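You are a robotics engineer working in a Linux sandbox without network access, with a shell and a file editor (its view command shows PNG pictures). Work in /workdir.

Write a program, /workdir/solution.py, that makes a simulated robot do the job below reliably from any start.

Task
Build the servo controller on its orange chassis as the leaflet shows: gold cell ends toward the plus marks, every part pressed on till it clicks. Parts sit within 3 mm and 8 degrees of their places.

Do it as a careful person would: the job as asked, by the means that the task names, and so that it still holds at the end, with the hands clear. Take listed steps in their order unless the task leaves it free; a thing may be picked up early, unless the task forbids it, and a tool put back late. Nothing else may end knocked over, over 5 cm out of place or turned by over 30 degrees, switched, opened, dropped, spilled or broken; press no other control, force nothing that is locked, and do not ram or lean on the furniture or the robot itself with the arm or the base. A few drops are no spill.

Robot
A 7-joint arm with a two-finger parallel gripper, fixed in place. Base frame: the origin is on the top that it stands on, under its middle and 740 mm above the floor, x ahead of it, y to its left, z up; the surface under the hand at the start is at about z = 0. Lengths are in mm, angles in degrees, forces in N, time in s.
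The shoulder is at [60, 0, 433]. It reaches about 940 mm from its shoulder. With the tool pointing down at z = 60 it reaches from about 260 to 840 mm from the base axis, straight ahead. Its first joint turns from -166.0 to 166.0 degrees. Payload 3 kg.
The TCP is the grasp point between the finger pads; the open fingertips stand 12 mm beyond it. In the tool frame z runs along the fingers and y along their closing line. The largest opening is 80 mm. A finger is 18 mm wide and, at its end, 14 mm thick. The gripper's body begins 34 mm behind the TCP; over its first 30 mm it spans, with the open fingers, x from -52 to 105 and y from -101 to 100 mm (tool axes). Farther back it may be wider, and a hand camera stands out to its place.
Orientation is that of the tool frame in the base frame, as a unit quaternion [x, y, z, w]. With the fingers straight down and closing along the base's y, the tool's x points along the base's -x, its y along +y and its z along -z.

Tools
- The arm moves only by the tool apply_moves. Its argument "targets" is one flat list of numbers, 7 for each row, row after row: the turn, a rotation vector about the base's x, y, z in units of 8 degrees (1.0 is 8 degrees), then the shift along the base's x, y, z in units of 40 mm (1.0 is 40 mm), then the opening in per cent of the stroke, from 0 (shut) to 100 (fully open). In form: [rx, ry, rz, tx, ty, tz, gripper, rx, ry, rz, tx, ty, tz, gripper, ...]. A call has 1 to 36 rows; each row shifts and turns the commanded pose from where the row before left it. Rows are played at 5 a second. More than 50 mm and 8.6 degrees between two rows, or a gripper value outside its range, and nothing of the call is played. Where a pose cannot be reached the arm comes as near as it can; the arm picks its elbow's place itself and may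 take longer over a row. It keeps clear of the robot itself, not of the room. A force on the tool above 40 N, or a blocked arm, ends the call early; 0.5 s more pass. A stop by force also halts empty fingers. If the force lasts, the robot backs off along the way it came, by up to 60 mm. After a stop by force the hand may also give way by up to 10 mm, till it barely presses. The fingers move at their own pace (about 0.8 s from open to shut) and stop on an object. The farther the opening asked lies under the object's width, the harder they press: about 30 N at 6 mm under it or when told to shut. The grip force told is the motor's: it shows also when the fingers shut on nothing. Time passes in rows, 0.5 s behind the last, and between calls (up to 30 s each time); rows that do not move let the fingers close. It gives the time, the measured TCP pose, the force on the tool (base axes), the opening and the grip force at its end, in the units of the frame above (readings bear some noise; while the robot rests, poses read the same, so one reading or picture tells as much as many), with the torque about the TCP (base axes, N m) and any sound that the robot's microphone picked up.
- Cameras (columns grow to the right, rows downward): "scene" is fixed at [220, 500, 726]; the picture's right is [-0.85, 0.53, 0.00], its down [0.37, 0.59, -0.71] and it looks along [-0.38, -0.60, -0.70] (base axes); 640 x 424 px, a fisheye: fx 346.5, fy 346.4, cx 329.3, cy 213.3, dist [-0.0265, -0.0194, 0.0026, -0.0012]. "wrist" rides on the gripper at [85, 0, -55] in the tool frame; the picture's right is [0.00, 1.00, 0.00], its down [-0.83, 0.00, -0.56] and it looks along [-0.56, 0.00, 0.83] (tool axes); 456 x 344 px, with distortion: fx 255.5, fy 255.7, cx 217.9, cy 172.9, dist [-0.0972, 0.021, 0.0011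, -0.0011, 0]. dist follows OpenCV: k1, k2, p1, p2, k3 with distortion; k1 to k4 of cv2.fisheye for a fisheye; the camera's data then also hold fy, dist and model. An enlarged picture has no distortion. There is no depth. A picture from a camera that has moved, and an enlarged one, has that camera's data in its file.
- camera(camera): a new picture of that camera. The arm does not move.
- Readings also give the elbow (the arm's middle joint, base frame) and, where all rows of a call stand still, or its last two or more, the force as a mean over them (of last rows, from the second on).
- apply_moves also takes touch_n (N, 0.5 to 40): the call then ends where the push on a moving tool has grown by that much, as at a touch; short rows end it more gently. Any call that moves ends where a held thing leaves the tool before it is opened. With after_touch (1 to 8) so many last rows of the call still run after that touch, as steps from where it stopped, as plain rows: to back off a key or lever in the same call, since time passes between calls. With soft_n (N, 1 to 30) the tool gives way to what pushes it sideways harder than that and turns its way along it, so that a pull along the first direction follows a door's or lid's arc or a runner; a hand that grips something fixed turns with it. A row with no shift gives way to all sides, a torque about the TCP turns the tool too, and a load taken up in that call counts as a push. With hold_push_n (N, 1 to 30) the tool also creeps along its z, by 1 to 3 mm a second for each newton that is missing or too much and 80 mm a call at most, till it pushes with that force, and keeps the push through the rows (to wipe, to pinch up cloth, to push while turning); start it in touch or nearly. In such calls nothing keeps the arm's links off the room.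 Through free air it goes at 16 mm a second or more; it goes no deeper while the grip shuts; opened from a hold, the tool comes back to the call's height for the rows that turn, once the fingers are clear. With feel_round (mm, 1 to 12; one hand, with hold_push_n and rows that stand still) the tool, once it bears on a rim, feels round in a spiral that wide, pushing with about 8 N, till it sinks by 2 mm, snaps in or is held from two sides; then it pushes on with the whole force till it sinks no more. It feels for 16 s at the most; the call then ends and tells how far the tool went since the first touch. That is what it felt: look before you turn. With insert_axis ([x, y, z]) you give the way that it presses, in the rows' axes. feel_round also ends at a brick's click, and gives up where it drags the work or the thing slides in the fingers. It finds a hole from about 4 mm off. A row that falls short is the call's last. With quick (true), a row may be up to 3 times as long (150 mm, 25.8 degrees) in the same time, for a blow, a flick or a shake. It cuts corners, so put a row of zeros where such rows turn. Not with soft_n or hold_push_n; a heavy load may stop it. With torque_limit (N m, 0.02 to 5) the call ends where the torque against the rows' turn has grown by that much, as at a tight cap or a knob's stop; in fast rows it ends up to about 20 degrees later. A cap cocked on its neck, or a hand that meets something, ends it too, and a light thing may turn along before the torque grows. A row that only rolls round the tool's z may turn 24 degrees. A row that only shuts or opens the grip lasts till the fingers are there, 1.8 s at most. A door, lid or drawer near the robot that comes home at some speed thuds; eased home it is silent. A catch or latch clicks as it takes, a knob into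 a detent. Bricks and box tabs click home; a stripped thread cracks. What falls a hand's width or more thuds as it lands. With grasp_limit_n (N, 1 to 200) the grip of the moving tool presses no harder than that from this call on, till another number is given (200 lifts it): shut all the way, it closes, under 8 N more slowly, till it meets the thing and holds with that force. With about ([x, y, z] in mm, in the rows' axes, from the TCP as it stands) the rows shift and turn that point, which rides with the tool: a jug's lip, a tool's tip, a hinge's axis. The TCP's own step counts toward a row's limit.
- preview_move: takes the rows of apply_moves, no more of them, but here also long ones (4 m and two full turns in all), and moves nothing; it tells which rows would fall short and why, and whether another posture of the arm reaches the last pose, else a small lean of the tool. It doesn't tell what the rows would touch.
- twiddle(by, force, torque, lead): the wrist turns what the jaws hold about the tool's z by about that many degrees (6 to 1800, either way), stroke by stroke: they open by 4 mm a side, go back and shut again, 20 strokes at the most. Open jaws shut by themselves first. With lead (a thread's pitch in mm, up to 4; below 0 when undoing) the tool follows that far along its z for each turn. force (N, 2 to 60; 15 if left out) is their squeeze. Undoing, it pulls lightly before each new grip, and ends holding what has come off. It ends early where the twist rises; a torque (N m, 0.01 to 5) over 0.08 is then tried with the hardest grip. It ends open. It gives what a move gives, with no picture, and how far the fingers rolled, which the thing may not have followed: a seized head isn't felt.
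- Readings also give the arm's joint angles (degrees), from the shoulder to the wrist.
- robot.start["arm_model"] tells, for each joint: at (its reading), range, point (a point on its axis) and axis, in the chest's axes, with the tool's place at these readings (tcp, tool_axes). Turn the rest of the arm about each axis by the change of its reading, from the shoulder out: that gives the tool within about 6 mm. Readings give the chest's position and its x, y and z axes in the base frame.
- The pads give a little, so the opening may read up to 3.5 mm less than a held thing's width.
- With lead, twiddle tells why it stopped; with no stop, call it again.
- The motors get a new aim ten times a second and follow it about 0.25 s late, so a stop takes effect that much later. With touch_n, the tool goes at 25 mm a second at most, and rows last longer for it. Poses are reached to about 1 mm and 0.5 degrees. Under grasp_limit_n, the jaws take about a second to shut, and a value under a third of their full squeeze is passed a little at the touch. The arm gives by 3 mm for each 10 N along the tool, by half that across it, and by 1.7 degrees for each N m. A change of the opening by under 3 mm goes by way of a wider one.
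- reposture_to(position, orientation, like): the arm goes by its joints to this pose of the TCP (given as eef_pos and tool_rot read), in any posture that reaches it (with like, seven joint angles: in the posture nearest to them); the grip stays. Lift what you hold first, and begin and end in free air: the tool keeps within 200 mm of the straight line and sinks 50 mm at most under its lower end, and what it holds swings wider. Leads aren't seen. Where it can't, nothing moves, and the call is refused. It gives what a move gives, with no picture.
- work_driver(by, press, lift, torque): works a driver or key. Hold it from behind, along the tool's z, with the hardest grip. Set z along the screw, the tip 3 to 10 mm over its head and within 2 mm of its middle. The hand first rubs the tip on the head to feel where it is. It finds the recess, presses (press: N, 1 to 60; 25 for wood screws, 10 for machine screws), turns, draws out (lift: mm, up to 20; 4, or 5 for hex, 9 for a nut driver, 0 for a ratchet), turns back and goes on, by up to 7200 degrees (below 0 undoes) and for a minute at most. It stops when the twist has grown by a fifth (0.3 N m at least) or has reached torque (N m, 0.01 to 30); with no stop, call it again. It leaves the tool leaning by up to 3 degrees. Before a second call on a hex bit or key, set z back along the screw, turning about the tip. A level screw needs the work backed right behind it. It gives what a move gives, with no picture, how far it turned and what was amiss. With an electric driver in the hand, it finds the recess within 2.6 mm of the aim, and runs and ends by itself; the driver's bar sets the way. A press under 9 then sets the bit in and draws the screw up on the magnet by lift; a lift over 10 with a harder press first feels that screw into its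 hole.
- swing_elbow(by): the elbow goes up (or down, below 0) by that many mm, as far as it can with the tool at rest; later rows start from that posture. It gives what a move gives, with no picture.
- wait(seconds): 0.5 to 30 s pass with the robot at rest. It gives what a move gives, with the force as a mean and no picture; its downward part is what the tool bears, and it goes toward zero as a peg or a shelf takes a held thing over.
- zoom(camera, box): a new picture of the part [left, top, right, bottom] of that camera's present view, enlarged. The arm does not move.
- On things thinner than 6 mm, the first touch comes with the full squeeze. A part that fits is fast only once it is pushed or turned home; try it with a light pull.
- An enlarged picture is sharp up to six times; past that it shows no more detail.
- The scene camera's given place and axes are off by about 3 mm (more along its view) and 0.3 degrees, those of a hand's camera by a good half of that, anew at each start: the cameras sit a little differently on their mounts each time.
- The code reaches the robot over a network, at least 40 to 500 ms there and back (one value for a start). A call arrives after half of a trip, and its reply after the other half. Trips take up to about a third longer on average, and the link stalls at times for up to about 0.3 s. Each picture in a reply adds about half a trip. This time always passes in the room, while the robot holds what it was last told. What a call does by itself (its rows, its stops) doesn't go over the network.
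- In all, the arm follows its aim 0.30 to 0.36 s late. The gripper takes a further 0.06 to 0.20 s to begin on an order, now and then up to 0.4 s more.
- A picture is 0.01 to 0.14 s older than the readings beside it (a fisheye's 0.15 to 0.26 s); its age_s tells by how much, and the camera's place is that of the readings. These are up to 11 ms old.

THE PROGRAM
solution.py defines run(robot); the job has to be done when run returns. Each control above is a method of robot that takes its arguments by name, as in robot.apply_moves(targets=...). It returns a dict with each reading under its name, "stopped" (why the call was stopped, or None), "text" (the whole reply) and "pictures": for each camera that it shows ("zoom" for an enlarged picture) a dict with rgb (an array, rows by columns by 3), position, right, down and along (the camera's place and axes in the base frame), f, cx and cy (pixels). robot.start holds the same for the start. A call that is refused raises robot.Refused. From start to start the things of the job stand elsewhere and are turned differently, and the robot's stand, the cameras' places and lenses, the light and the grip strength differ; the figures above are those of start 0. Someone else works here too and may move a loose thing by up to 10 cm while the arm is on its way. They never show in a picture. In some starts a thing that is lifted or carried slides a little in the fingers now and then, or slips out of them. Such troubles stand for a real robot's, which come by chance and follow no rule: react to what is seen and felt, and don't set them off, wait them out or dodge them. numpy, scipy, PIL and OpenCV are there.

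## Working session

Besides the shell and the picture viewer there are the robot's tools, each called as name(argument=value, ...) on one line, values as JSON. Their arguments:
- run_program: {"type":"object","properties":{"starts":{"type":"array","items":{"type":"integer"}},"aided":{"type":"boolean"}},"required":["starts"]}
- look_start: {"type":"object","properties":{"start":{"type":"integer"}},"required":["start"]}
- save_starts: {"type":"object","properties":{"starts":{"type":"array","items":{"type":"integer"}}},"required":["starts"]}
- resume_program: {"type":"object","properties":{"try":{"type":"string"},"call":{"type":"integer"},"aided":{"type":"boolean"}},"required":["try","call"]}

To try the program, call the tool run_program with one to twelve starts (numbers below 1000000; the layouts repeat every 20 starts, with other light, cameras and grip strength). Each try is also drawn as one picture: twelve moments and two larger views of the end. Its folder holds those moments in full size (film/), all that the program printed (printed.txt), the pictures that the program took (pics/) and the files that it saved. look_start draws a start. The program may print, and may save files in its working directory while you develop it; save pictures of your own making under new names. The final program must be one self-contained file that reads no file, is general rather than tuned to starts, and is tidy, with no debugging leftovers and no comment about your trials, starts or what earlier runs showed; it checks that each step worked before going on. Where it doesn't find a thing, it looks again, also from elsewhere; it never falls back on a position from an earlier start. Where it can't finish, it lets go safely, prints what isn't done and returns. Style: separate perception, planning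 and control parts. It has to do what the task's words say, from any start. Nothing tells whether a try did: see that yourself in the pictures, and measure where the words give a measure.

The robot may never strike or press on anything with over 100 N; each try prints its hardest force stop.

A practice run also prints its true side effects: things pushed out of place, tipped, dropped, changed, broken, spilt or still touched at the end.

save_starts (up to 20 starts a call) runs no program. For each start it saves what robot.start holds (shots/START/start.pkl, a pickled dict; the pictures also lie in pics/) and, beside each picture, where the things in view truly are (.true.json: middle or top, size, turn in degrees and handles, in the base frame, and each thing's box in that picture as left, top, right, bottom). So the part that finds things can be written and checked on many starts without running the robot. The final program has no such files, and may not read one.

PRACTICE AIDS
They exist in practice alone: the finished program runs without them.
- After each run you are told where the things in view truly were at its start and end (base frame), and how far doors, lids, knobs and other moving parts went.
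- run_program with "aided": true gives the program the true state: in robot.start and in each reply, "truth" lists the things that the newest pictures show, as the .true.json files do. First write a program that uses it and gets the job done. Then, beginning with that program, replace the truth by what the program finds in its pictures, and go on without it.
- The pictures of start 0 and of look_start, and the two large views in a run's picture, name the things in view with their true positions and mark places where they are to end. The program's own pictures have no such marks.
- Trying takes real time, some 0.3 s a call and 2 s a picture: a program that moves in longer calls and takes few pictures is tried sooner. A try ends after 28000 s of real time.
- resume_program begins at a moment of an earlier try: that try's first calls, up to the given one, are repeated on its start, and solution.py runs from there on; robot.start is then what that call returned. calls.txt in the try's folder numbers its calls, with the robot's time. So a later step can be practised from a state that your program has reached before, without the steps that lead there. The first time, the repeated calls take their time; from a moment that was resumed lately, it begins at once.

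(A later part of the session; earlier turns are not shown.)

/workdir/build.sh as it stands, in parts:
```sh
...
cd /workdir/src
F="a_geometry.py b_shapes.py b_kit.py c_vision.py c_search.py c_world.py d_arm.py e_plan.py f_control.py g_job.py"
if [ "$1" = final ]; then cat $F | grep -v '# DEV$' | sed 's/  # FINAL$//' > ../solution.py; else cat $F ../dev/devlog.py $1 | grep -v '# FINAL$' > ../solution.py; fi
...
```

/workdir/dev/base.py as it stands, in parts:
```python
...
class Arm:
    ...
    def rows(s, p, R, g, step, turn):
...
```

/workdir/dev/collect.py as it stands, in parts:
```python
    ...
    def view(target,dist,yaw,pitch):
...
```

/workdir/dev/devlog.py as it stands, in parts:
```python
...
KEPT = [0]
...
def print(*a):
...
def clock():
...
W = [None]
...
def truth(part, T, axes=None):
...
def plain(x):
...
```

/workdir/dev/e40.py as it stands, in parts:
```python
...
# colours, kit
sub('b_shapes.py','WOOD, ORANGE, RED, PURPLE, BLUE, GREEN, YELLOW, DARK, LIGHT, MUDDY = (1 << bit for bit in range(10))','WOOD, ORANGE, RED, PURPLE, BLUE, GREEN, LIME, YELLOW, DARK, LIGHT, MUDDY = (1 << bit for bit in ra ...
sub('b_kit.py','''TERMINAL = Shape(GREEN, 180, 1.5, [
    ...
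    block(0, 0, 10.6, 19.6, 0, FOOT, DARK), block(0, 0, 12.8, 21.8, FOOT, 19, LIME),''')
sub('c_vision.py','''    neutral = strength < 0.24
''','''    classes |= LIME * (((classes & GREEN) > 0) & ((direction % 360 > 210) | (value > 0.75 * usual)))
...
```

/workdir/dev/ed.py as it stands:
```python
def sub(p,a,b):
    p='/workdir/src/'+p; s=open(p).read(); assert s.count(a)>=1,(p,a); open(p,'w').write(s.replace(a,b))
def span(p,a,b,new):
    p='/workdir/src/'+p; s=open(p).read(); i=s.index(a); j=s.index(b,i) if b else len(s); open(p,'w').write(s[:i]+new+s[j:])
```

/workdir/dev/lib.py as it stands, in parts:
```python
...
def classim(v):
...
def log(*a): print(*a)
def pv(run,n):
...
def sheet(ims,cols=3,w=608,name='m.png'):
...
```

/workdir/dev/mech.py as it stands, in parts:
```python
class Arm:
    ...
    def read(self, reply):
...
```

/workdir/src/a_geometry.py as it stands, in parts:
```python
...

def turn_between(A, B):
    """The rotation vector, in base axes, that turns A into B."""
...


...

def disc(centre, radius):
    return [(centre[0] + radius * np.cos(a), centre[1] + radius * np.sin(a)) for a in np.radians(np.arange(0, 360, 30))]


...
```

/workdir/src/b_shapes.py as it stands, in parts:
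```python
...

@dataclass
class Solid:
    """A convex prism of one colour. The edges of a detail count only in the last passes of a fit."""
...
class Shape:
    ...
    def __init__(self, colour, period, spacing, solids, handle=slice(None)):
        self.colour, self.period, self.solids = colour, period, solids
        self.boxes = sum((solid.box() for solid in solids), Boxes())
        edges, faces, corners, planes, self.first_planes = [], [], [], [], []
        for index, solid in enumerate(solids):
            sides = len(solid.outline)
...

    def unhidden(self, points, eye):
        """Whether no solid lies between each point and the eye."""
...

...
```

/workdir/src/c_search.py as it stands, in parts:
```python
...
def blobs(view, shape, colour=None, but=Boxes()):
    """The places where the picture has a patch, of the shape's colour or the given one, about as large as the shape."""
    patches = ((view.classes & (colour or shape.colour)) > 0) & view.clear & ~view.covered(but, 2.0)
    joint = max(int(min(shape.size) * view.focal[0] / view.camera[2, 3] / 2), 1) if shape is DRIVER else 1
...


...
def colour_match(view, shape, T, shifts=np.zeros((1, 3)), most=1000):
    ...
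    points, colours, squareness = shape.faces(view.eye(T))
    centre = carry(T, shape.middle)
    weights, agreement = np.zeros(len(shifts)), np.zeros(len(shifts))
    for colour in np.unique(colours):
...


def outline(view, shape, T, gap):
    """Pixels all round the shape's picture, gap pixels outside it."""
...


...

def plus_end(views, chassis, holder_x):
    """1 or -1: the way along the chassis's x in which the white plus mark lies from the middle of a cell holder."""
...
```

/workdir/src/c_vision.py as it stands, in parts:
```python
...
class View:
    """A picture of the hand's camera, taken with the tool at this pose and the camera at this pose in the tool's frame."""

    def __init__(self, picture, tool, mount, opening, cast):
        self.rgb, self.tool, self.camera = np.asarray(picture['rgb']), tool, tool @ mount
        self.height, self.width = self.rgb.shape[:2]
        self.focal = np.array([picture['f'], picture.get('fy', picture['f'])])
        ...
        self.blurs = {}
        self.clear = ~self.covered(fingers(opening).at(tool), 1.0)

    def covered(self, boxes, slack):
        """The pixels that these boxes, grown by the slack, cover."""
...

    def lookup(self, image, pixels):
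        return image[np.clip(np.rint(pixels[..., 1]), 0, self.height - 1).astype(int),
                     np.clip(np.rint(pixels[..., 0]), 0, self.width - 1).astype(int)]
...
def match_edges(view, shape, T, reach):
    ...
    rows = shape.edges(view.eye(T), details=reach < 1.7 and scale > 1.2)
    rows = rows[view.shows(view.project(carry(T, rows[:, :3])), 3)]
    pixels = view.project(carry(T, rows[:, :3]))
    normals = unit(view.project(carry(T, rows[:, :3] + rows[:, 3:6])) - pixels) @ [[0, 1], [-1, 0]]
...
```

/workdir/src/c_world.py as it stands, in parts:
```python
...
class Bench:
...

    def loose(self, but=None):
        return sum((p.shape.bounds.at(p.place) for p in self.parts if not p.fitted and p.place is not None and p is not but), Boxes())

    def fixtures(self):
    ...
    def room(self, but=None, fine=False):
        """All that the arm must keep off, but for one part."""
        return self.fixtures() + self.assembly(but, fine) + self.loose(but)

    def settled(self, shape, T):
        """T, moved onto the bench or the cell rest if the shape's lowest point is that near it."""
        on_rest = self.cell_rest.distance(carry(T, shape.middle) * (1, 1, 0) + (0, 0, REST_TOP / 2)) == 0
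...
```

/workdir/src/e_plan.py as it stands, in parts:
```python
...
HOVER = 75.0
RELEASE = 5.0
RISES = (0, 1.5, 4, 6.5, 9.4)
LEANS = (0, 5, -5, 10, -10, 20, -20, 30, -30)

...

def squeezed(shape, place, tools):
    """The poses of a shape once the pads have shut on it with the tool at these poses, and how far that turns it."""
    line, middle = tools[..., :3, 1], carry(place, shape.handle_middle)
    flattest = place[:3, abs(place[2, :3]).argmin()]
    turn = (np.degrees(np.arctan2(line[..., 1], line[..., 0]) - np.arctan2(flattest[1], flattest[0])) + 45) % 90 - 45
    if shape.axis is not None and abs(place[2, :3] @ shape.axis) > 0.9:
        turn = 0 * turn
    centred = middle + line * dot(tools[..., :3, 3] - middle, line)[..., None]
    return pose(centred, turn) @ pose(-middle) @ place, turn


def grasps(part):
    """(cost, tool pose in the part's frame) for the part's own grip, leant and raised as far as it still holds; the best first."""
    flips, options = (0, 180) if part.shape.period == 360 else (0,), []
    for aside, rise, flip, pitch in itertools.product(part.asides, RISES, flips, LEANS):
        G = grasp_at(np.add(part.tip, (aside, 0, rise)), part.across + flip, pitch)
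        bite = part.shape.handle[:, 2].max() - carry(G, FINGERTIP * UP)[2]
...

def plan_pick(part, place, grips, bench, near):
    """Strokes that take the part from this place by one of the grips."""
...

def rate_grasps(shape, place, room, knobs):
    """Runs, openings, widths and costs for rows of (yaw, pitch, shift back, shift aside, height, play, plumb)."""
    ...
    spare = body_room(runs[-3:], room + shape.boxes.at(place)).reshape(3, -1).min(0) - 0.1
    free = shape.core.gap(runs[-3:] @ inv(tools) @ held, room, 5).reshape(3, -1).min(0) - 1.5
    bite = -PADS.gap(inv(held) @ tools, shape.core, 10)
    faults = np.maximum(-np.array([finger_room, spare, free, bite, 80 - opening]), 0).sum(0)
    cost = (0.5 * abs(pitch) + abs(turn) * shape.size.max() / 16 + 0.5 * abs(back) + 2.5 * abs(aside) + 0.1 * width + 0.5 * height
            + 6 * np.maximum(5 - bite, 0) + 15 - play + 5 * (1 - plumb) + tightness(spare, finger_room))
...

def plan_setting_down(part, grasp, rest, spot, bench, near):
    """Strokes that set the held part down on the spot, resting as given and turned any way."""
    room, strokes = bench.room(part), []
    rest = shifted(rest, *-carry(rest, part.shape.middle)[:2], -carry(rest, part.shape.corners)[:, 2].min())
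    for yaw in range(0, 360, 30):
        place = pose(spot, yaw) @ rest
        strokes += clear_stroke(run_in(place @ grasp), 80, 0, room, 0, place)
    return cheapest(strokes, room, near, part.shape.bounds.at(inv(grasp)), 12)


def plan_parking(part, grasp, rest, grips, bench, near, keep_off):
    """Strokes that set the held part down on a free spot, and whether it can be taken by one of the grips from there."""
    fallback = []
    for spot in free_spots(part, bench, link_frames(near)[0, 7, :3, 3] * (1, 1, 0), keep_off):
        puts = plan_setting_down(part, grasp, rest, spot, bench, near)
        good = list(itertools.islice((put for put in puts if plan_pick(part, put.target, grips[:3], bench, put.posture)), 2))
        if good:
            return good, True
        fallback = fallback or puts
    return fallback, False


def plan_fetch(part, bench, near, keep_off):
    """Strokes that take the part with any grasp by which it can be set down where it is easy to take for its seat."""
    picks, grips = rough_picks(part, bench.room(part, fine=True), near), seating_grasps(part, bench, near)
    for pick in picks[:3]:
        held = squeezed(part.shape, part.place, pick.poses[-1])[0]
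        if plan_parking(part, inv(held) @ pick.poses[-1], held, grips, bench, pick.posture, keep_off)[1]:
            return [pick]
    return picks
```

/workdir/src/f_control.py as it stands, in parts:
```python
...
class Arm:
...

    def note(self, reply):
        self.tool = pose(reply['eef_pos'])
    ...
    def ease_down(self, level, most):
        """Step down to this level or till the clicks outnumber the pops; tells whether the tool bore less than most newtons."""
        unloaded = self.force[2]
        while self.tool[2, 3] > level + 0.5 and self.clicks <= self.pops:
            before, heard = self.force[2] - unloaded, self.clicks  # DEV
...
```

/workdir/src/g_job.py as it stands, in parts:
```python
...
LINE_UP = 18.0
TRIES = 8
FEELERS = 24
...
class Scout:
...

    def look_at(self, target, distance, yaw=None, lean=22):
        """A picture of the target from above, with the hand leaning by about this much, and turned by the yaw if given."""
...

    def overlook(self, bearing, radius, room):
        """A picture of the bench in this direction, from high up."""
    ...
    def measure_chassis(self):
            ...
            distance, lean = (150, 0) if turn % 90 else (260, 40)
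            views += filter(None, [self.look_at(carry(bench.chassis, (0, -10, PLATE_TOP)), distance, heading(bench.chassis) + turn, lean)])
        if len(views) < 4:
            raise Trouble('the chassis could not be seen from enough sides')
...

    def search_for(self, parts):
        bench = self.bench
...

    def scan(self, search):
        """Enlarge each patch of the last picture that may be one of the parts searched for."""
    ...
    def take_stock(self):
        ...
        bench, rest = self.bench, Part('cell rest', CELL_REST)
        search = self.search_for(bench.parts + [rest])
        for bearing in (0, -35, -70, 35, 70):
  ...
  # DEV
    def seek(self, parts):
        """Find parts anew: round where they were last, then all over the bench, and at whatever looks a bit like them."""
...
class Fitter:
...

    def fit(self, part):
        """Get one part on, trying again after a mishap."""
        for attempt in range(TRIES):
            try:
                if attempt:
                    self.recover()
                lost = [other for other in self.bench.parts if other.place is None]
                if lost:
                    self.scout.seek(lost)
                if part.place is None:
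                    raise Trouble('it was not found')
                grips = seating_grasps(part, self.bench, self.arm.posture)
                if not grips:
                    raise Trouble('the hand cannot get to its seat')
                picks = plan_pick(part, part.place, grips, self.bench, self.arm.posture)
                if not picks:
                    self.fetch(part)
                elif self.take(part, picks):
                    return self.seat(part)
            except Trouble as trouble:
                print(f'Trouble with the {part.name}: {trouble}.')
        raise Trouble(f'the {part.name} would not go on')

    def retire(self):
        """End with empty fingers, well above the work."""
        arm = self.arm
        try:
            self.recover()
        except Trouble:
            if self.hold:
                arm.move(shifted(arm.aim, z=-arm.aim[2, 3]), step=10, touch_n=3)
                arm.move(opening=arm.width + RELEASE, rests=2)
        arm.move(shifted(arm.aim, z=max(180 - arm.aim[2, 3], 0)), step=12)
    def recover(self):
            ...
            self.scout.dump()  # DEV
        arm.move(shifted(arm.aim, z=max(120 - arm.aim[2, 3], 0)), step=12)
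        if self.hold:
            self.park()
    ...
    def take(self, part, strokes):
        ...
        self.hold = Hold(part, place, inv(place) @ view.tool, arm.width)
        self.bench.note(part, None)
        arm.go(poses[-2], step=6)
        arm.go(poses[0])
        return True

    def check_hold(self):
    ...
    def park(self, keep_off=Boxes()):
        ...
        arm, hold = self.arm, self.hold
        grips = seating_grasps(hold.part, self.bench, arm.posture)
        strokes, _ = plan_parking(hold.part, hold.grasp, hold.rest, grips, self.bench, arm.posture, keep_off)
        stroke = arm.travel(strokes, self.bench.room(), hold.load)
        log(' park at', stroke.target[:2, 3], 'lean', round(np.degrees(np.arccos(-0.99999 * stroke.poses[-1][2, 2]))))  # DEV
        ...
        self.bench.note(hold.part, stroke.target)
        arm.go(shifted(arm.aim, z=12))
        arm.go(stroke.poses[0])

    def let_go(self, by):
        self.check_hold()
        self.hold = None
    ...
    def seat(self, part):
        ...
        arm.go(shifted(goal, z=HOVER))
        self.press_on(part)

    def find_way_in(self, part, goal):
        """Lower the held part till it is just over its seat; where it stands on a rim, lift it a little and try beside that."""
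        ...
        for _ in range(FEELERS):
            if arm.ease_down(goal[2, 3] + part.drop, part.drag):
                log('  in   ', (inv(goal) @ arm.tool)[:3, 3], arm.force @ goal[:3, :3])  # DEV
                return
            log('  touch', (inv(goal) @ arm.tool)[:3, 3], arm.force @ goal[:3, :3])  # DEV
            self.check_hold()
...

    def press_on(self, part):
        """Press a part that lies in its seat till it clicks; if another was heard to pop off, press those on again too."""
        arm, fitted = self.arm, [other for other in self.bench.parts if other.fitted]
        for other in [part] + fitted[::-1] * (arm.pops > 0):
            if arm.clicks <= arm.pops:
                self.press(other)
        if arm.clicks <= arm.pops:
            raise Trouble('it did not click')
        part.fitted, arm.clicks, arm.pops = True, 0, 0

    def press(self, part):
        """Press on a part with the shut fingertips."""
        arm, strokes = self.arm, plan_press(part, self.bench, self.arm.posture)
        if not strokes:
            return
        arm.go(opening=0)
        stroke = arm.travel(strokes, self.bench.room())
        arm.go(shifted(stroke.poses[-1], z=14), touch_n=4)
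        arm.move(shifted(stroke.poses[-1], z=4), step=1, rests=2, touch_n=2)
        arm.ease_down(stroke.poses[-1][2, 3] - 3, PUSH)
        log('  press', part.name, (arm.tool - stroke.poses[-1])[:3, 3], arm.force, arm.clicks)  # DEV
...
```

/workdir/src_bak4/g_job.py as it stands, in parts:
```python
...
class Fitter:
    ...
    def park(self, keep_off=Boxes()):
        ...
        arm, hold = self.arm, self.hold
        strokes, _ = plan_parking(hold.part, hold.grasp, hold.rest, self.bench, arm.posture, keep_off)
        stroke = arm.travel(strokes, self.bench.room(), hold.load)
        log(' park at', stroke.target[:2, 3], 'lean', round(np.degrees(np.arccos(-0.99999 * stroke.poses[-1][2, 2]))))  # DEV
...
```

```bash
cd /workdir/dev; export OMP_NUM_THREADS=1; export PYTHONPATH=.:$PYTHONPATH; cat > e41.py <<'E'
from ed import *
sub('c_vision.py','''    """A picture of the hand's camera, taken with the tool at this pose and the camera at this pose in the tool's frame."""
''','''    """A picture of the hand's camera, taken with the tool at this pose and the camera at this pose in the tool's frame.

    It is clear where no finger covers it. Screens are things that may hide a part; muted pixels tell nothing by their colour.
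    """
''')
sub('c_vision.py','''        self.clear = ~self.covered(fingers(opening).at(tool), 1.0)
''','''        self.clear = ~self.covered(fingers(opening).at(tool), 1.0)
        self.screens, self.muted = Boxes(), ~self.clear
''')
sub('c_vision.py','''    def lookup(self, image, pixels):
''','''    def tells(self, pixels):
        return self.shows(pixels) & ~self.lookup(self.muted, pixels)

    def unscreened(self, points):
        return ~self.screens.hide(points, self.camera[:3, 3], -0.7)

    def lookup(self, image, pixels):
''')
sub('c_vision.py','''    rows = rows[view.shows(view.project(carry(T, rows[:, :3])), 3)]
''','''    rows = rows[view.shows(view.project(carry(T, rows[:, :3])), 3) & view.unscreened(carry(T, rows[:, :3]))]
''')
sub('c_search.py','''> 0) & view.clear & ~view.covered(but, 2.0)''','''> 0) & ~view.muted & ~view.covered(but, 2.0)''')
span('c_search.py','''    centre = carry(T, shape.middle)
    weights, agreement''','def outline(','''    centre, points = carry(T, shape.middle), carry(T, points)
    seen, (weights, agreement) = view.unscreened(points), np.zeros((2, len(shifts)))
    for colour in np.unique(colours):
        group = np.nonzero(colours == colour)[0]
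        weight, group = squareness[group].sum() ** 0.4, group[:most]
        pixels = view.project(points[group] + shifts[:, None])
        shown = (view.tells(pixels) & seen[group]) * squareness[group] * weight / squareness[group].sum()
        weights += shown.sum(1)
        agreement += (shown * ((view.lookup(view.classes, pixels) & colour) > 0)).sum(1)
    around = outline(view, shape, T, 2 + 0.02 * shape.size.max() * view.pixels_per_mm(centre))
    around = around + (view.project(centre + shifts) - view.project(centre))[:, None]
    shown = view.tells(around)
    spill = (shown & ((view.lookup(view.classes, around) & shape.colour) > 0)).sum(1) / np.maximum(shown.sum(1), 1)
    in_sight = (view.tells(view.project(points[:30] + shifts[:, None])) & seen[:30]).mean(1)
    return agreement / np.maximum(weights, 1e-6) * (1 - 0.6 * spill) * np.minimum(2 * in_sight, 1)


''')
sub('c_world.py','''    def loose(self, but=None):
        return sum((p.shape.bounds.at(p.place) for p in self.parts if not p.fitted and p.place is not None and p is not but), Boxes())
''','''    def loose(self, but=None, fine=False):
        return sum(((p.shape.boxes if fine else p.shape.bounds).at(p.place)
                    for p in self.parts if not p.fitted and p.place is not None and p is not but), Boxes())
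''')
sub('c_world.py','self.assembly(but, fine) + self.loose(but)','self.assembly(but, fine) + self.loose(but, fine)')
sub('c_world.py','''    def settled(self, shape, T):
''','''    def mute_known(self, view, shape, but=None):
        """Mute the pixels of a view whose colours are the shape's, but which the known things would have anyway."""
        things = [(CHASSIS, self.chassis)] + [(p.shape, p.place) for p in self.parts if p.place is not None and p is not but]
        layers = [(solid.box().at(T), solid.colour) for known, T in things for solid in known.solids]
        layers += [(box, GREY) for box in self.cell_rest + OWN_BODY]
        layers.sort(key=lambda layer: -layer[0].lowest(pose(pitch=180))[0])
        floor = view.on_level(np.stack(np.meshgrid(range(0, view.width, 2), range(0, view.height, 2)), -1) + 0.5, 0)
        expected = np.full(floor.shape[:2], WOOD, np.uint16)
        for box, colour in layers + [(box, 0xFFFF) for box in self.leaflet + self.walls]:
            expected[box.hide(floor, view.camera[:3, 3]).reshape(expected.shape)] = colour & 0xFFFF
        expected = cv2.resize(expected, (view.width, view.height), interpolation=cv2.INTER_NEAREST)
        shown = np.where(view.classes & LIME, LIME, view.classes)
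        view.muted |= (shown & expected & shape.palette) > 0

    def settled(self, shape, T):
''')
sub('b_shapes.py','''        self.boxes = sum((solid.box() for solid in solids), Boxes())
''','''        self.boxes = sum((solid.box() for solid in solids), Boxes())
        self.palette = np.bitwise_or.reduce([solid.colour for solid in solids if solid.colour > 0]) & ~WOOD
''')
E
python e41.py; cat > t32.py <<'E'
from t7 import *
import time
ims=[]
for run,call,ns,shape in (('035_start50',516,(150,151),BUZZER),('034_start44',0,(),FUSE)):
    cs=sorted(int(p.split('/c')[-1][:-4]) for p in glob.glob(f'/workdir/runs/{run}/c[0-9]*.pkl')); print(run,cs)
    B,d=state(run,cs[-1])
    for p in B.parts:
        if p.shape is shape: p.place=None
    for n in ns:
        v=pv(run,n); t=time.time(); B.mute_known(v,shape); print(time.time()-t)
        im=classim(v); im[v.muted]=(0,200,200); ims+=[v.rgb,im]
import re
txt=open('/workdir/runs/035_start50/log.txt').read(); n=int(re.search(r'== main board.*\n(?:.*\n)*?\[(\d+)\]  hover',txt).group(1)); ims+=[pv('035_start50',n).rgb,pv('035_start50',n+2).rgb]
sheet(ims,2,w=760)
E
python t32.py
```

```text
035_start50 [106, 172, 240, 322, 374, 445, 510]
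0.35134077072143555
0.35072851181030273
034_start44 [76, 139, 187, 409, 465]
```

View /workdir/dev/m.png

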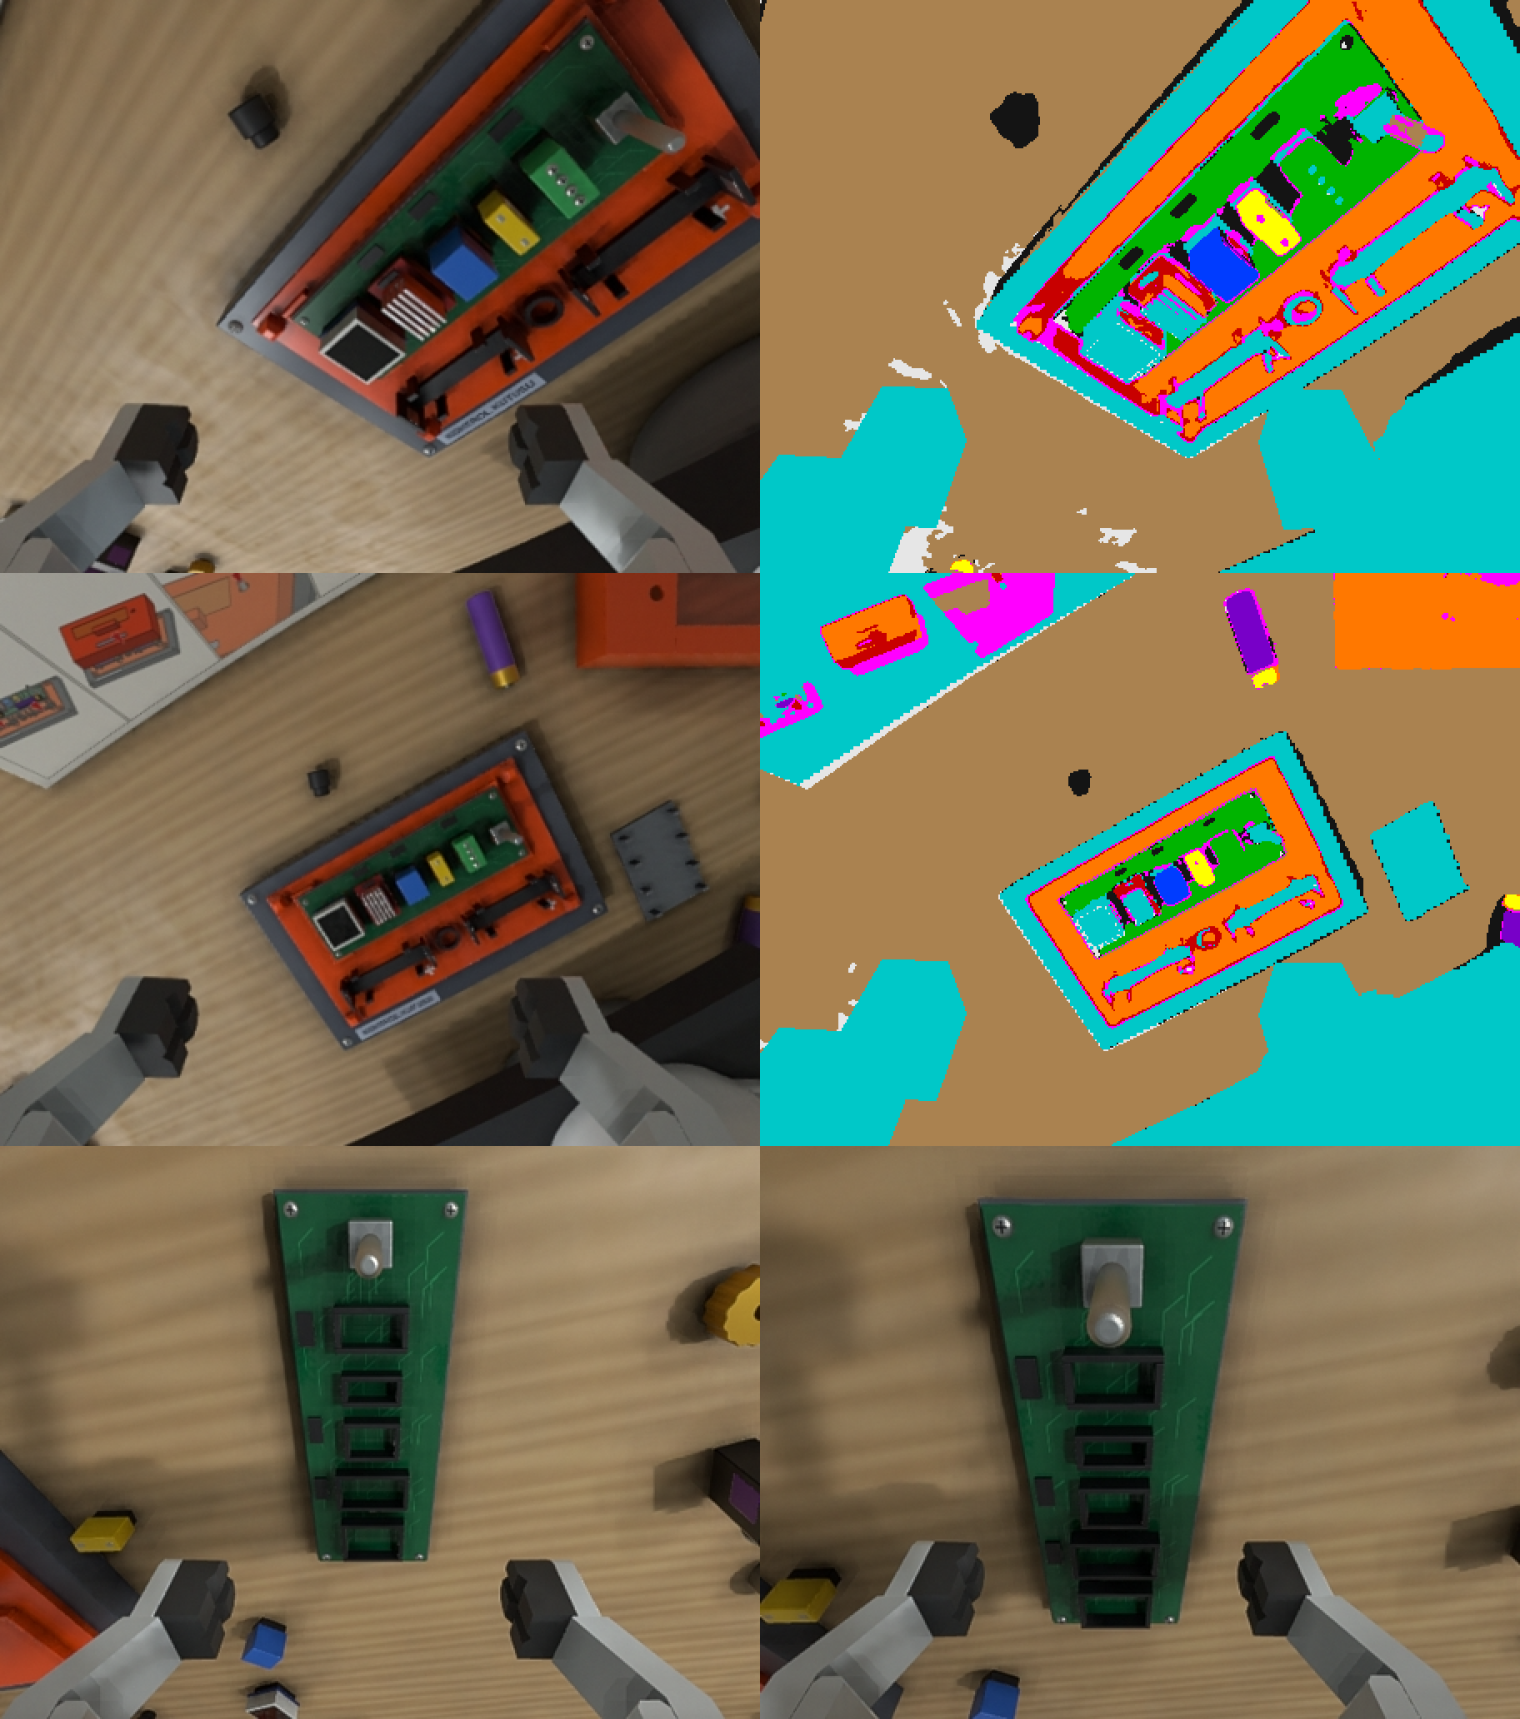

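```bash
cd /workdir/dev; export OMP_NUM_THREADS=1; export PYTHONPATH=.:$PYTHONPATH; cat > e42.py <<'E'
from ed import *
sub('c_world.py','''        view.muted |= (shown & expected & shape.palette) > 0
''','''        view.muted |= ((shown & expected) > 0) & ((shown & shape.palette) > 0)
''')
sub('c_world.py','''    def mute_known(self, view, shape, but=None):
        """Mute the pixels of a view whose colours are the shape's, but which the known things would have anyway."""
        things = [(CHASSIS, self.chassis)] + [(p.shape, p.place) for p in self.parts if p.place is not None and p is not but]
''','''    def mute_known(self, view, shape):
        """Mute the pixels of a view whose colours are the shape's, but which the known things would have anyway."""
        things = [(CHASSIS, self.chassis)] + [(p.shape, p.place) for p in self.parts if p.place is not None]
''')
span('c_world.py','    def settled(self','    def note(self','''    def landing(self, spot, eye):
        """Where the way from the eye to a spot on the bench first comes near a known thing; else the spot."""
        way = np.linspace(eye, spot, 200)
        near = (self.room(fine=True) + PEDESTAL).distance(way, 10) < 4
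        return way[near.argmax()] if near.any() else spot

    def settled(self, shape, T):
        """T, moved onto the bench or the cell rest, and levelled if upright, if the shape's lowest point is that near it."""
        on_rest = self.cell_rest.distance(carry(T, shape.middle) * (1, 1, 0) + (0, 0, REST_TOP / 2)) == 0
        floor = self.chassis[2, 3] + on_rest * REST_TOP
        return shifted(lowered(shape, T), z=floor) if abs(floor - carry(T, shape.corners)[:, 2].min()) < 4.5 else T

''')
sub('c_world.py','''T, moved onto the bench or the cell rest, and levelled if upright, if''','''T, moved onto the bench or the cell rest if''')
sub('c_search.py','''def plus_end(''','''def newness(view, shape, spot):
    """Per pixel, from 0 to 1, how much of a patch as large as the shape at the spot has its colours and is not muted."""
    shares = sum(weight * ((view.classes & colours) > 0) for weight, colours in ((0.5, shape.palette), (0.5, shape.colour)))
    blur = 0.22 * np.median(shape.size) * view.pixels_per_mm(spot)
    return cv2.GaussianBlur(np.float32(shares * ~view.muted), (0, 0), blur, borderType=cv2.BORDER_CONSTANT)


def new_patches(view, shape):
    """(newness, spot on the bench behind it) for each patch of a wide picture that may be the shape."""
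    image = newness(view, shape, view.on_level(view.centre, 30))
    _, _, _, peaks = cv2.connectedComponentsWithStats(np.uint8((image > 0.2) & (image > cv2.dilate(image, np.ones((21, 21))) - 0.01)))
    return zip(view.lookup(image, peaks[1:]), view.on_level(peaks[1:], shape.size.min() / 2))


def fit_freely(views, shape, spot, seeds):
    """The likeness and the pose of the shape's best fit, lying any way near a spot, to pictures from several sides."""
    def climb(T, step):
        shifts = step * lattice(1)
        scores = sum(colour_match(view, shape, T, shifts, 40) for view in views)
        return scores.max(), shifted(T, *shifts[scores.argmax()])

    size, points = shape.size.max(), spot + 3 * lattice(10)
    centre = points[sum(view.lookup(newness(view, shape, spot), view.project(points)) for view in views).argmax()]
    tilts = [*CHANCE.uniform(-180, 180, (120, 2)), *itertools.product((0, 0, 0, 90, 180, 270), (0, 0, 90, 270) * 8)]
    guesses = pose(centre, CHANCE.uniform(0, 360, len(tilts)), *np.transpose(tilts)) @ pose(-shape.middle)
    climbers, fits = sorted((climb(T, size / 10) for T in guesses), key=lambda fit: -fit[0]), list(seeds)
    for fit in climbers[:14]:
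        for share in np.geomspace(1, 0.2, 20):
            turned = moved_by(fit[1], shape, (3, 4, 5), share * CHANCE.normal(0, 14, 3), np.eye(3))
            fit = max(fit, climb(turned, share * size / 14), key=lambda fit: fit[0])
        fits.append(fit[1])
    fits = [refine(shape, T, views, (3 + size / 40, 3, 3, 2, 2, 1.5, 1, 0.6), ALL_MOVES) for T in fits]
    return max(((np.mean(sorted(likeness(view, shape, T) for view in views)[-3:]), T) for T in fits), key=lambda fit: fit[0])


def plus_end(''')
sub('a_geometry.py','''def disc(centre''','''def lattice(count):
    """The whole points up to count from the origin on each axis, the nearest first."""
    return np.array(sorted(itertools.product(range(-count, count + 1), repeat=3), key=lambda p: np.dot(p, p)))


def disc(centre''')
sub('b_shapes.py','''    def unhidden(self''','''    def unrolled(self, T):
        """T; for a round shape, rolled about its own axis till it is as upright as can be."""
        if self.axis is None or abs(T[2, :3] @ self.axis) > 0.98:
            return T
        rolled = T @ pose(self.middle) @ twist(np.outer(range(360), (0, 0, 0, *self.axis))) @ pose(-self.middle)
        return rolled[(rolled[:, 2, 0] + rolled[:, 2, 2]).argmax()]

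    def lowered(self, T):
        """T, moved straight up or down till the shape's lowest point is on the bench."""
        return pose(np.multiply.outer(-(T[..., 2, :3] @ self.corners.T).min(-1) - T[..., 2, 3], UP)) @ T

    def levelled(self, T, most):
        """T, set upright about the shape's middle if it leans by less than most degrees."""
        return pose(carry(T, self.middle), heading(T)) @ pose(-self.middle) if tilt(T) < most else T

    def unhidden(self''')
sub('c_world.py','shifted(lowered(shape, T), z=floor)','shifted(shape.lowered(T), z=floor)')
sub('a_geometry.py','''def turn_between(''','''def tilt(T):
    return np.degrees(np.arccos(np.clip(T[..., 2, 2], -1, 1)))


def turn_between(''')

# planning
span('e_plan.py','def squeezed(','def grasps(','''def squeezed(shape, place, tools):
    """The poses of a shape once the pads have shut on it with the tool at these poses, and how far that turns it."""
    line, middle = tools[..., :3, 1], carry(place, shape.handle_middle)
    local = line @ place[:3, :3]
    if shape.axis is None:
        face = local * (abs(local) == abs(local).max(-1, keepdims=True))
    else:
        end = np.multiply.outer(local @ shape.axis, shape.axis)
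        face = np.where(norm(end, axis=-1, keepdims=True) > 0.7, end, local - end)
    about = np.cross(unit(face) @ place[:3, :3].T, line)
    turn = np.degrees(np.arcsin(np.minimum(norm(about, axis=-1, keepdims=True), 1)))
    centred = middle + line * dot(tools[..., :3, 3] - middle, line)[..., None]
    return twist(np.concatenate([centred, turn * unit(about)], -1)) @ pose(-middle) @ place, turn[..., 0]


''')
span('e_plan.py','def plan_pick(','def rate_grasps(','''def off_bench(tools):
    return (HAND_BODY.lowest(tools) > 3.5) & (fingers(30).lowest(tools) > 1.8)


def righted(shape, rest, grasp):
    """The rest turned about the closing line toward upright, if the hand can go far enough over the bench; else as it is."""
    turns = np.arange(-90, 91, 3)
    rests = shape.lowered(rest @ grasp @ pose(pitch=turns) @ inv(grasp))
    useful = off_bench(rests @ grasp) & ((tilt(rests) < TOPPLE) | (abs(turns) >= 75))
    return min([rest, *rests[useful]], key=lambda T: round(tilt(T) / 2))


def turning_grasps(shape, place):
    """(cost, tool pose in the part's frame) for grasps by which a part that has fallen over can be turned toward upright."""
    rest, options = shape.lowered(place), []
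    middle = carry(rest, shape.handle_middle)
    for quarter in range(0, 360, 90 if shape.period or tilt(rest) < 150 else 30):
        along = rest @ pose(yaw=quarter + 90)
        for pitch in (-33, -28, 40, 46, 51) if abs(along[2, 0]) < 0.2 else ():
            yaw, found = heading(along) - 90, []
            for back, height in itertools.product(range(-14, 15, 2), (2.2, 4, 7, 11)):
                tool = grasp_at(carry(pose((*middle[:2], height), yaw), (back, 0, 0)), yaw, pitch)
                G = inv(rest) @ tool
                if off_bench(tool)[0] and (bite := -PADS.gap(G, shape.core, 10)[0]) > 0:
                    gain = tilt(rest) - tilt(righted(shape, rest, G))
                    found += [(2 * (min(tilt(rest), 90) - gain) + 6 * max(7 - bite, 0) + 0.3 * abs(back), G)] * int(gain > 20)
            options += sorted(found, key=lambda option: option[0])[:2]
    return sorted(options, key=lambda option: option[0])


def next_grasps(part, place, bench, near):
    """The grasps that get a part on from this place: to its seat if it is upright, else toward upright."""
    return seating_grasps(part, bench, near) if tilt(place) < TOPPLE else turning_grasps(part.shape, place)


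def plan_pick(part, place, grips, bench, near):
    """Strokes that take the part from this place by one of the grips; the camera had better see it."""
    room, found, upright = bench.room(part, fine=True), [], tilt(place) < TOPPLE
    for cost, G in grips:
        if found and found[0].cost < cost + 10:
            break
        width, strokes = part.width if upright else np.ptp(part.shape.handle @ G[:3, 1]), []
        for tool in (place @ turn @ G for turn in (alike_turns(part.shape) if upright else [pose()])):
            hidden = room.hide(carry(place, part.shape.middle), (tool @ TOOL_TO_CAMERA)[:3, 3])[0]
            for extra, opening in openings(width):
                strokes += clear_stroke(run_in(tool), opening, width, room, cost + extra + 30 * hidden)
        found = sorted(found + cheapest(strokes, room, near), key=lambda stroke: stroke.cost)
    return found


''')
sub('e_plan.py','''RELEASE = 5.0
''','''RELEASE = 5.0
TOPPLE = 26.0
''')
sub('e_plan.py','''    free = shape.core.gap(runs[-3:] @ inv(tools) @ held, room, 5).reshape(3, -1).min(0) - 1.5
''','''    free = (shape.core.gap(runs[-3:] @ inv(tools) @ held, room, 5).reshape(3, -1).min(0)
            - min(shape.core.gap(place, room, 5)[0] - 2.5 * (tilt(place) > 3), 1.5))
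''')
sub('e_plan.py','''    faults = np.maximum(-np.array([finger_room, spare, free, bite, 80 - opening]), 0).sum(0)
''','''    faults = np.maximum(-np.array([finger_room, spare, free, bite, 80 - opening]), 0).sum(0)
''')
sub('e_plan.py','''+ abs(turn) * shape''','''+ turn * shape''')
span('e_plan.py','def plan_setting_down(',None,'''def plan_setting_down(part, grasp, rest, spot, bench, near):
    """Strokes that set the held part down on the spot, resting as given and turned any way."""
    shape, room, strokes = part.shape, bench.room(part), []
    rest = shape.lowered(shifted(rest, *-carry(rest, shape.middle)))
    for place in pose(spot, np.arange(0, 360, 30)) @ rest:
        strokes += clear_stroke(run_in(place @ grasp), 80, 0, room, 0, shape.lowered(shape.levelled(place, TOPPLE)))
    return cheapest(strokes, room, near, shape.bounds.at(inv(grasp)), 12)


def plan_parking(part, grasp, rest, bench, near, keep_off):
    """Strokes that set the held part down on a free spot, righted if it can be, and whether it is easy to take from there."""
    rest, fallback = righted(part.shape, rest, grasp), []
    grips = next_grasps(part, rest, bench, near)[:3]
    for spot in free_spots(part, bench, link_frames(near)[0, 7, :3, 3] * (1, 1, 0), keep_off):
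        puts = plan_setting_down(part, grasp, rest, spot, bench, near)
        good = list(itertools.islice((put for put in puts if plan_pick(part, put.target, grips, bench, put.posture)), 2))
        if good:
            return good, True
        fallback = fallback or puts
    return fallback, False


def plan_fetch(part, bench, near, keep_off):
    """Strokes that take the part with any grasp by which it can be set down where it is easy to take again."""
    picks = rough_picks(part, bench.room(part, fine=True), near)
    for pick in picks[:3]:
        held = squeezed(part.shape, part.place, pick.poses[-1])[0]
        if plan_parking(part, inv(held) @ pick.poses[-1], held, bench, pick.posture, keep_off)[1]:
            return [pick]
    return picks
''')

# control
sub('f_control.py','''or till the clicks outnumber the pops; tells''','''or till something clicks; tells''')
sub('f_control.py','''and self.clicks <= self.pops:''','''and not self.clicks:''')
span('g_job.py','    def look_at(','    def overlook(','''    def look_at(self, target, distance, yaw, lean, room):
        """A picture of the target from above, with the hand turned by about the yaw and leaning by about this much."""
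        return self.look_from([(abs(turn) + abs(pitch - lean), aimed_at(target, distance, yaw + turn, pitch))
                               for turn in (0, 20, -20, 40, -40) for pitch in (0, 22, 40)], target, room)

''')
sub('g_job.py','''            views += filter(None, [self.look_at(carry(bench.chassis, (0, -10, PLATE_TOP)), distance, heading(bench.chassis) + turn, lean)])
''','''            middle = carry(bench.chassis, (0, -10, PLATE_TOP))
            views += filter(None, [self.look_at(middle, distance, heading(bench.chassis) + turn, lean, bench.room())])
''')
span('g_job.py','    def search_for(','    def scan(','')
sub('g_job.py','''search = self.search_for(bench.parts + [rest])''','''search = Search(bench.parts + [rest], bench.assembly(fine=True), OWN_BODY + bench.leaflet + bench.walls)''')
span('g_job.py','    def seek(','@dataclass\nclass Hold','''    def sweep(self, part, room):
        """Pictures round where a part was last seen, then of all the bench, then from the other sides; None where one failed."""
        yaw, nearby = heading(self.arm.tool) + 180, [] if part.last_seen is None else [part.last_seen * (1, 1, 0)]
        for near, turn in itertools.product(nearby, (0, 90)):
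            yield self.look_at(near, 330 + turn, yaw + turn, 30, room)
        for radius, bearing in itertools.product((300, 520), (0, -45, -90, 45, 90)):
            yield self.overlook(bearing + CHANCE.uniform(-15, 15), radius + CHANCE.uniform(-50, 50), room)
        for near, turn in itertools.product(nearby, (0, 90, 180, 270)):
            yield self.look_at(near, 300, yaw + turn, 0, room)

    def inspect(self, part, spot, room):
        """Look at a spot from all round; returns the likeness and the pose of the part's best fit there."""
        bench, shape, views, yaw = self.bench, part.shape, [], heading(self.arm.tool) + 180
        for turn, lean in ((0, 0), (90, 40), (120, 0), (240, 0)):
            if self.look_at(spot, 230 + shape.size.max(), yaw + turn, lean, room):
                views.append(self.arm.zoom(spot + CUBE * (shape.size.max() / 2 + 20)))
                views[-1].screens = (bench.room(fine=True) + PEDESTAL).around(spot, shape.size.max() + 50)
                bench.mute_known(views[-1], shape)
        seats = [bench.chassis @ part.seat] * int(norm(carry(bench.chassis @ part.seat, shape.middle) - spot) < 25 + shape.size.max() / 2)
        keep_inspection(part, spot, bench, len(views))  # DEV
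        return fit_freely(views, shape, spot, seats) if len(views) > 1 else (0.0, None)

    def seek(self, part):
        """Find a part anew, however and wherever it lies; the more the search has cost, the weaker the leads that it follows."""
        bench, shape, leads, visited, best = self.bench, part.shape, [], [], (LIKELY - 0.08, None)
        room = bench.room() + Boxes.spanning((-900, 1200, -1200, 1200, 0, 70 + shape.size.max() / 3))
        for bar, view in itertools.zip_longest(np.linspace(0.55, 0.2, 20), self.sweep(part, room)):
            if view is not None:
                bench.mute_known(view, shape)
                leads += [bench.lead(part, strength, spot, view.camera[:3, 3]) for strength, spot in new_patches(view, shape)]
            leads = [lead for lead in leads if all(norm(lead[1] - spot) > 14 + shape.size.max() / 3 for spot in visited)]
            strength, spot = max(leads, key=lambda lead: lead[0], default=(0, None))
            log('  seek', part.name, [(round(float(s), 2), p.round()) for s, p in sorted(leads, key=lambda l: -l[0])[:3]])  # DEV
            if strength > bar:
                visited.append(spot)
                fit = self.inspect(part, spot, room)
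                if fit[1] is not None: log('  inspect', round(fit[0], 2), carry(fit[1], shape.middle), 'tilt', round(tilt(fit[1])), truth(part, fit[1]), 'cpu', clock())  # DEV
                best = max(best, fit, key=lambda fit: fit[0])
                if best[0] > GOOD - 0.04:
                    break
        if best[1] is not None:
            bench.note(part, bench.settled(shape, shape.levelled(shape.unrolled(best[1]), 5)))
            bench.map_out()


''')
span('c_world.py','    def landing(','    def settled(','''    def lead(self, part, newness, spot, eye):
        """How likely a new patch, seen from the eye before a spot on the bench, is this part, and where it then lies."""
        way = np.linspace(eye, spot, 200)
        near = (self.assembly(fine=True) + self.loose(fine=True) + PEDESTAL).distance(way, 10) < 4
        spot = way[near.argmax()] if near.any() else spot
        doubt = norm(spot - SHOULDER) > 950 or (self.walls + self.leaflet).hide(spot, eye)[0]
        if part.last_seen is not None:
            doubt += 0.4 * self.strangers.hide(spot, eye)[0] + min(norm((spot - part.last_seen)[:2]) / 1000, 0.25)
        return newness - doubt, spot

    def in_seat(self, part):
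        """Whether a part lies in its seat, or nearly."""
        seat = self.chassis @ part.seat
        error = inv(seat) @ nearest_alike(part.shape, part.place, seat)
        return norm(error[:2, 3]) < 2.5 and abs(error[2, 3]) < 4 + part.drop / 2 and norm(turn_between(pose(), error)) < 15

''')
span('g_job.py','    def fit(self','    def retire(','''    def fit(self, part):
        """Get one part on, trying again after a mishap."""
        for attempt in range(TRIES):
            try:
                if attempt:
                    self.recover()
                    self.mend()
                if self.advance(part):
                    return self.mend()
            except Trouble as trouble:
                print(f'Trouble with the {part.name}: {trouble}.')
        raise Trouble(f'the {part.name} would not go on')

    def advance(self, part):
        """Take the next step with a part: find it, free it, set it upright or seat it; tells whether it is on."""
        arm, bench, lost = self.arm, self.bench, [other for other in self.bench.parts if other.place is None]
        for other in lost:
            self.scout.seek(other)
        if part.place is None:
            raise Trouble('it was not found')
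        if part in lost and bench.in_seat(part):
            return self.press_on(part)
        grips = next_grasps(part, part.place, bench, arm.posture)
        if not grips and tilt(part.place) < TOPPLE:
            raise Trouble('the hand cannot get to its seat')
        picks = plan_pick(part, part.place, grips, bench, arm.posture) if not 8 < tilt(part.place) < TOPPLE else []
        if not picks:
            self.fetch(part)
        elif self.take(part, picks):
            return self.seat(part) if tilt(self.hold.rest) < TOPPLE else self.park()

''')
sub('g_job.py','''        arm.move(shifted(arm.aim, z=max(120 - arm.aim[2, 3], 0)), step=12)
''','''        arm.move(shifted(arm.aim, z=max(150 - arm.aim[2, 3], 0)), step=12)
''')
sub('g_job.py','''        grips = seating_grasps(hold.part, self.bench, arm.posture)
        strokes, _ = plan_parking(hold.part, hold.grasp, hold.rest, grips, self.bench, arm.posture, keep_off)
''','''        strokes, _ = plan_parking(hold.part, hold.grasp, hold.rest, self.bench, arm.posture, keep_off)
''')
sub('g_job.py','''        arm.go(shifted(arm.aim, z=12))
        arm.go(stroke.poses[0])
''','''        arm.go(shifted(arm.aim, z=12))
        arm.go(stroke.poses[0])
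        if tilt(stroke.target) > TOPPLE or tilt(hold.rest) > 8:
            self.bench.note(hold.part, None)
''')
sub('g_job.py','''        self.bench.note(part, None)
        arm.go(poses[-2], step=6)
        arm.go(poses[0])
''','''        self.bench.note(part, None)
        arm.go(poses[-2], step=6)
        arm.go(poses[0])
        arm.clicks = 0
''')
sub('g_job.py','''        self.press_on(part)

    def find_way_in''','''        return self.press_on(part)

    def find_way_in''')
sub('g_job.py','''            if arm.ease_down(goal[2, 3] + part.drop, part.drag):
''','''            down = arm.ease_down(goal[2, 3] + part.drop, part.drag)
            self.check_hold()
            if arm.pops and not arm.clicks:
                raise Trouble('another part has popped off')
            if down:
''')
sub('g_job.py','''arm.force @ goal[:3, :3])  # DEV
            self.check_hold()
''','''arm.force @ goal[:3, :3])  # DEV
''')
span('g_job.py','    def press_on(','    def press(','''    def press_on(self, part):
        """Press a part that lies in its seat till it clicks, unless it has done so."""
        if not self.arm.clicks:
            self.press(part)
        if not self.arm.clicks:
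            raise Trouble('it did not click')
        part.fitted, part.place, self.arm.clicks = True, nearest_alike(part.shape, self.bench.chassis @ part.seat, part.place), 0
        return True

    def mend(self):
        """If a part was heard to pop off, press on all that have been fitted once more."""
        arm, clicks = self.arm, self.arm.clicks
        for _ in range(3):
            popped, arm.pops = arm.pops, 0
            for part in (part for part in self.bench.parts if part.fitted and popped):
                arm.clicks = 0
                self.press(part)
        arm.clicks = clicks

''')
sub('g_job.py','TRIES = 8','TRIES = 12')
E
python e42.py; cat >> devlog.py <<'E'
def keep_inspection(part, spot, bench, n):
    pickle.dump({'bench': {k: plain(v) for k, v in vars(bench).items() if k != 'views'}, 'part': part.name, 'spot': spot, 'pics': [KEPT[0] - 2 * i for i in range(n)], 'truth': W[0].truth}, open(f'i{KEPT[0]}.pkl', 'wb'))
E
cd ..; ./build.sh && echo built
```

```text
built
```

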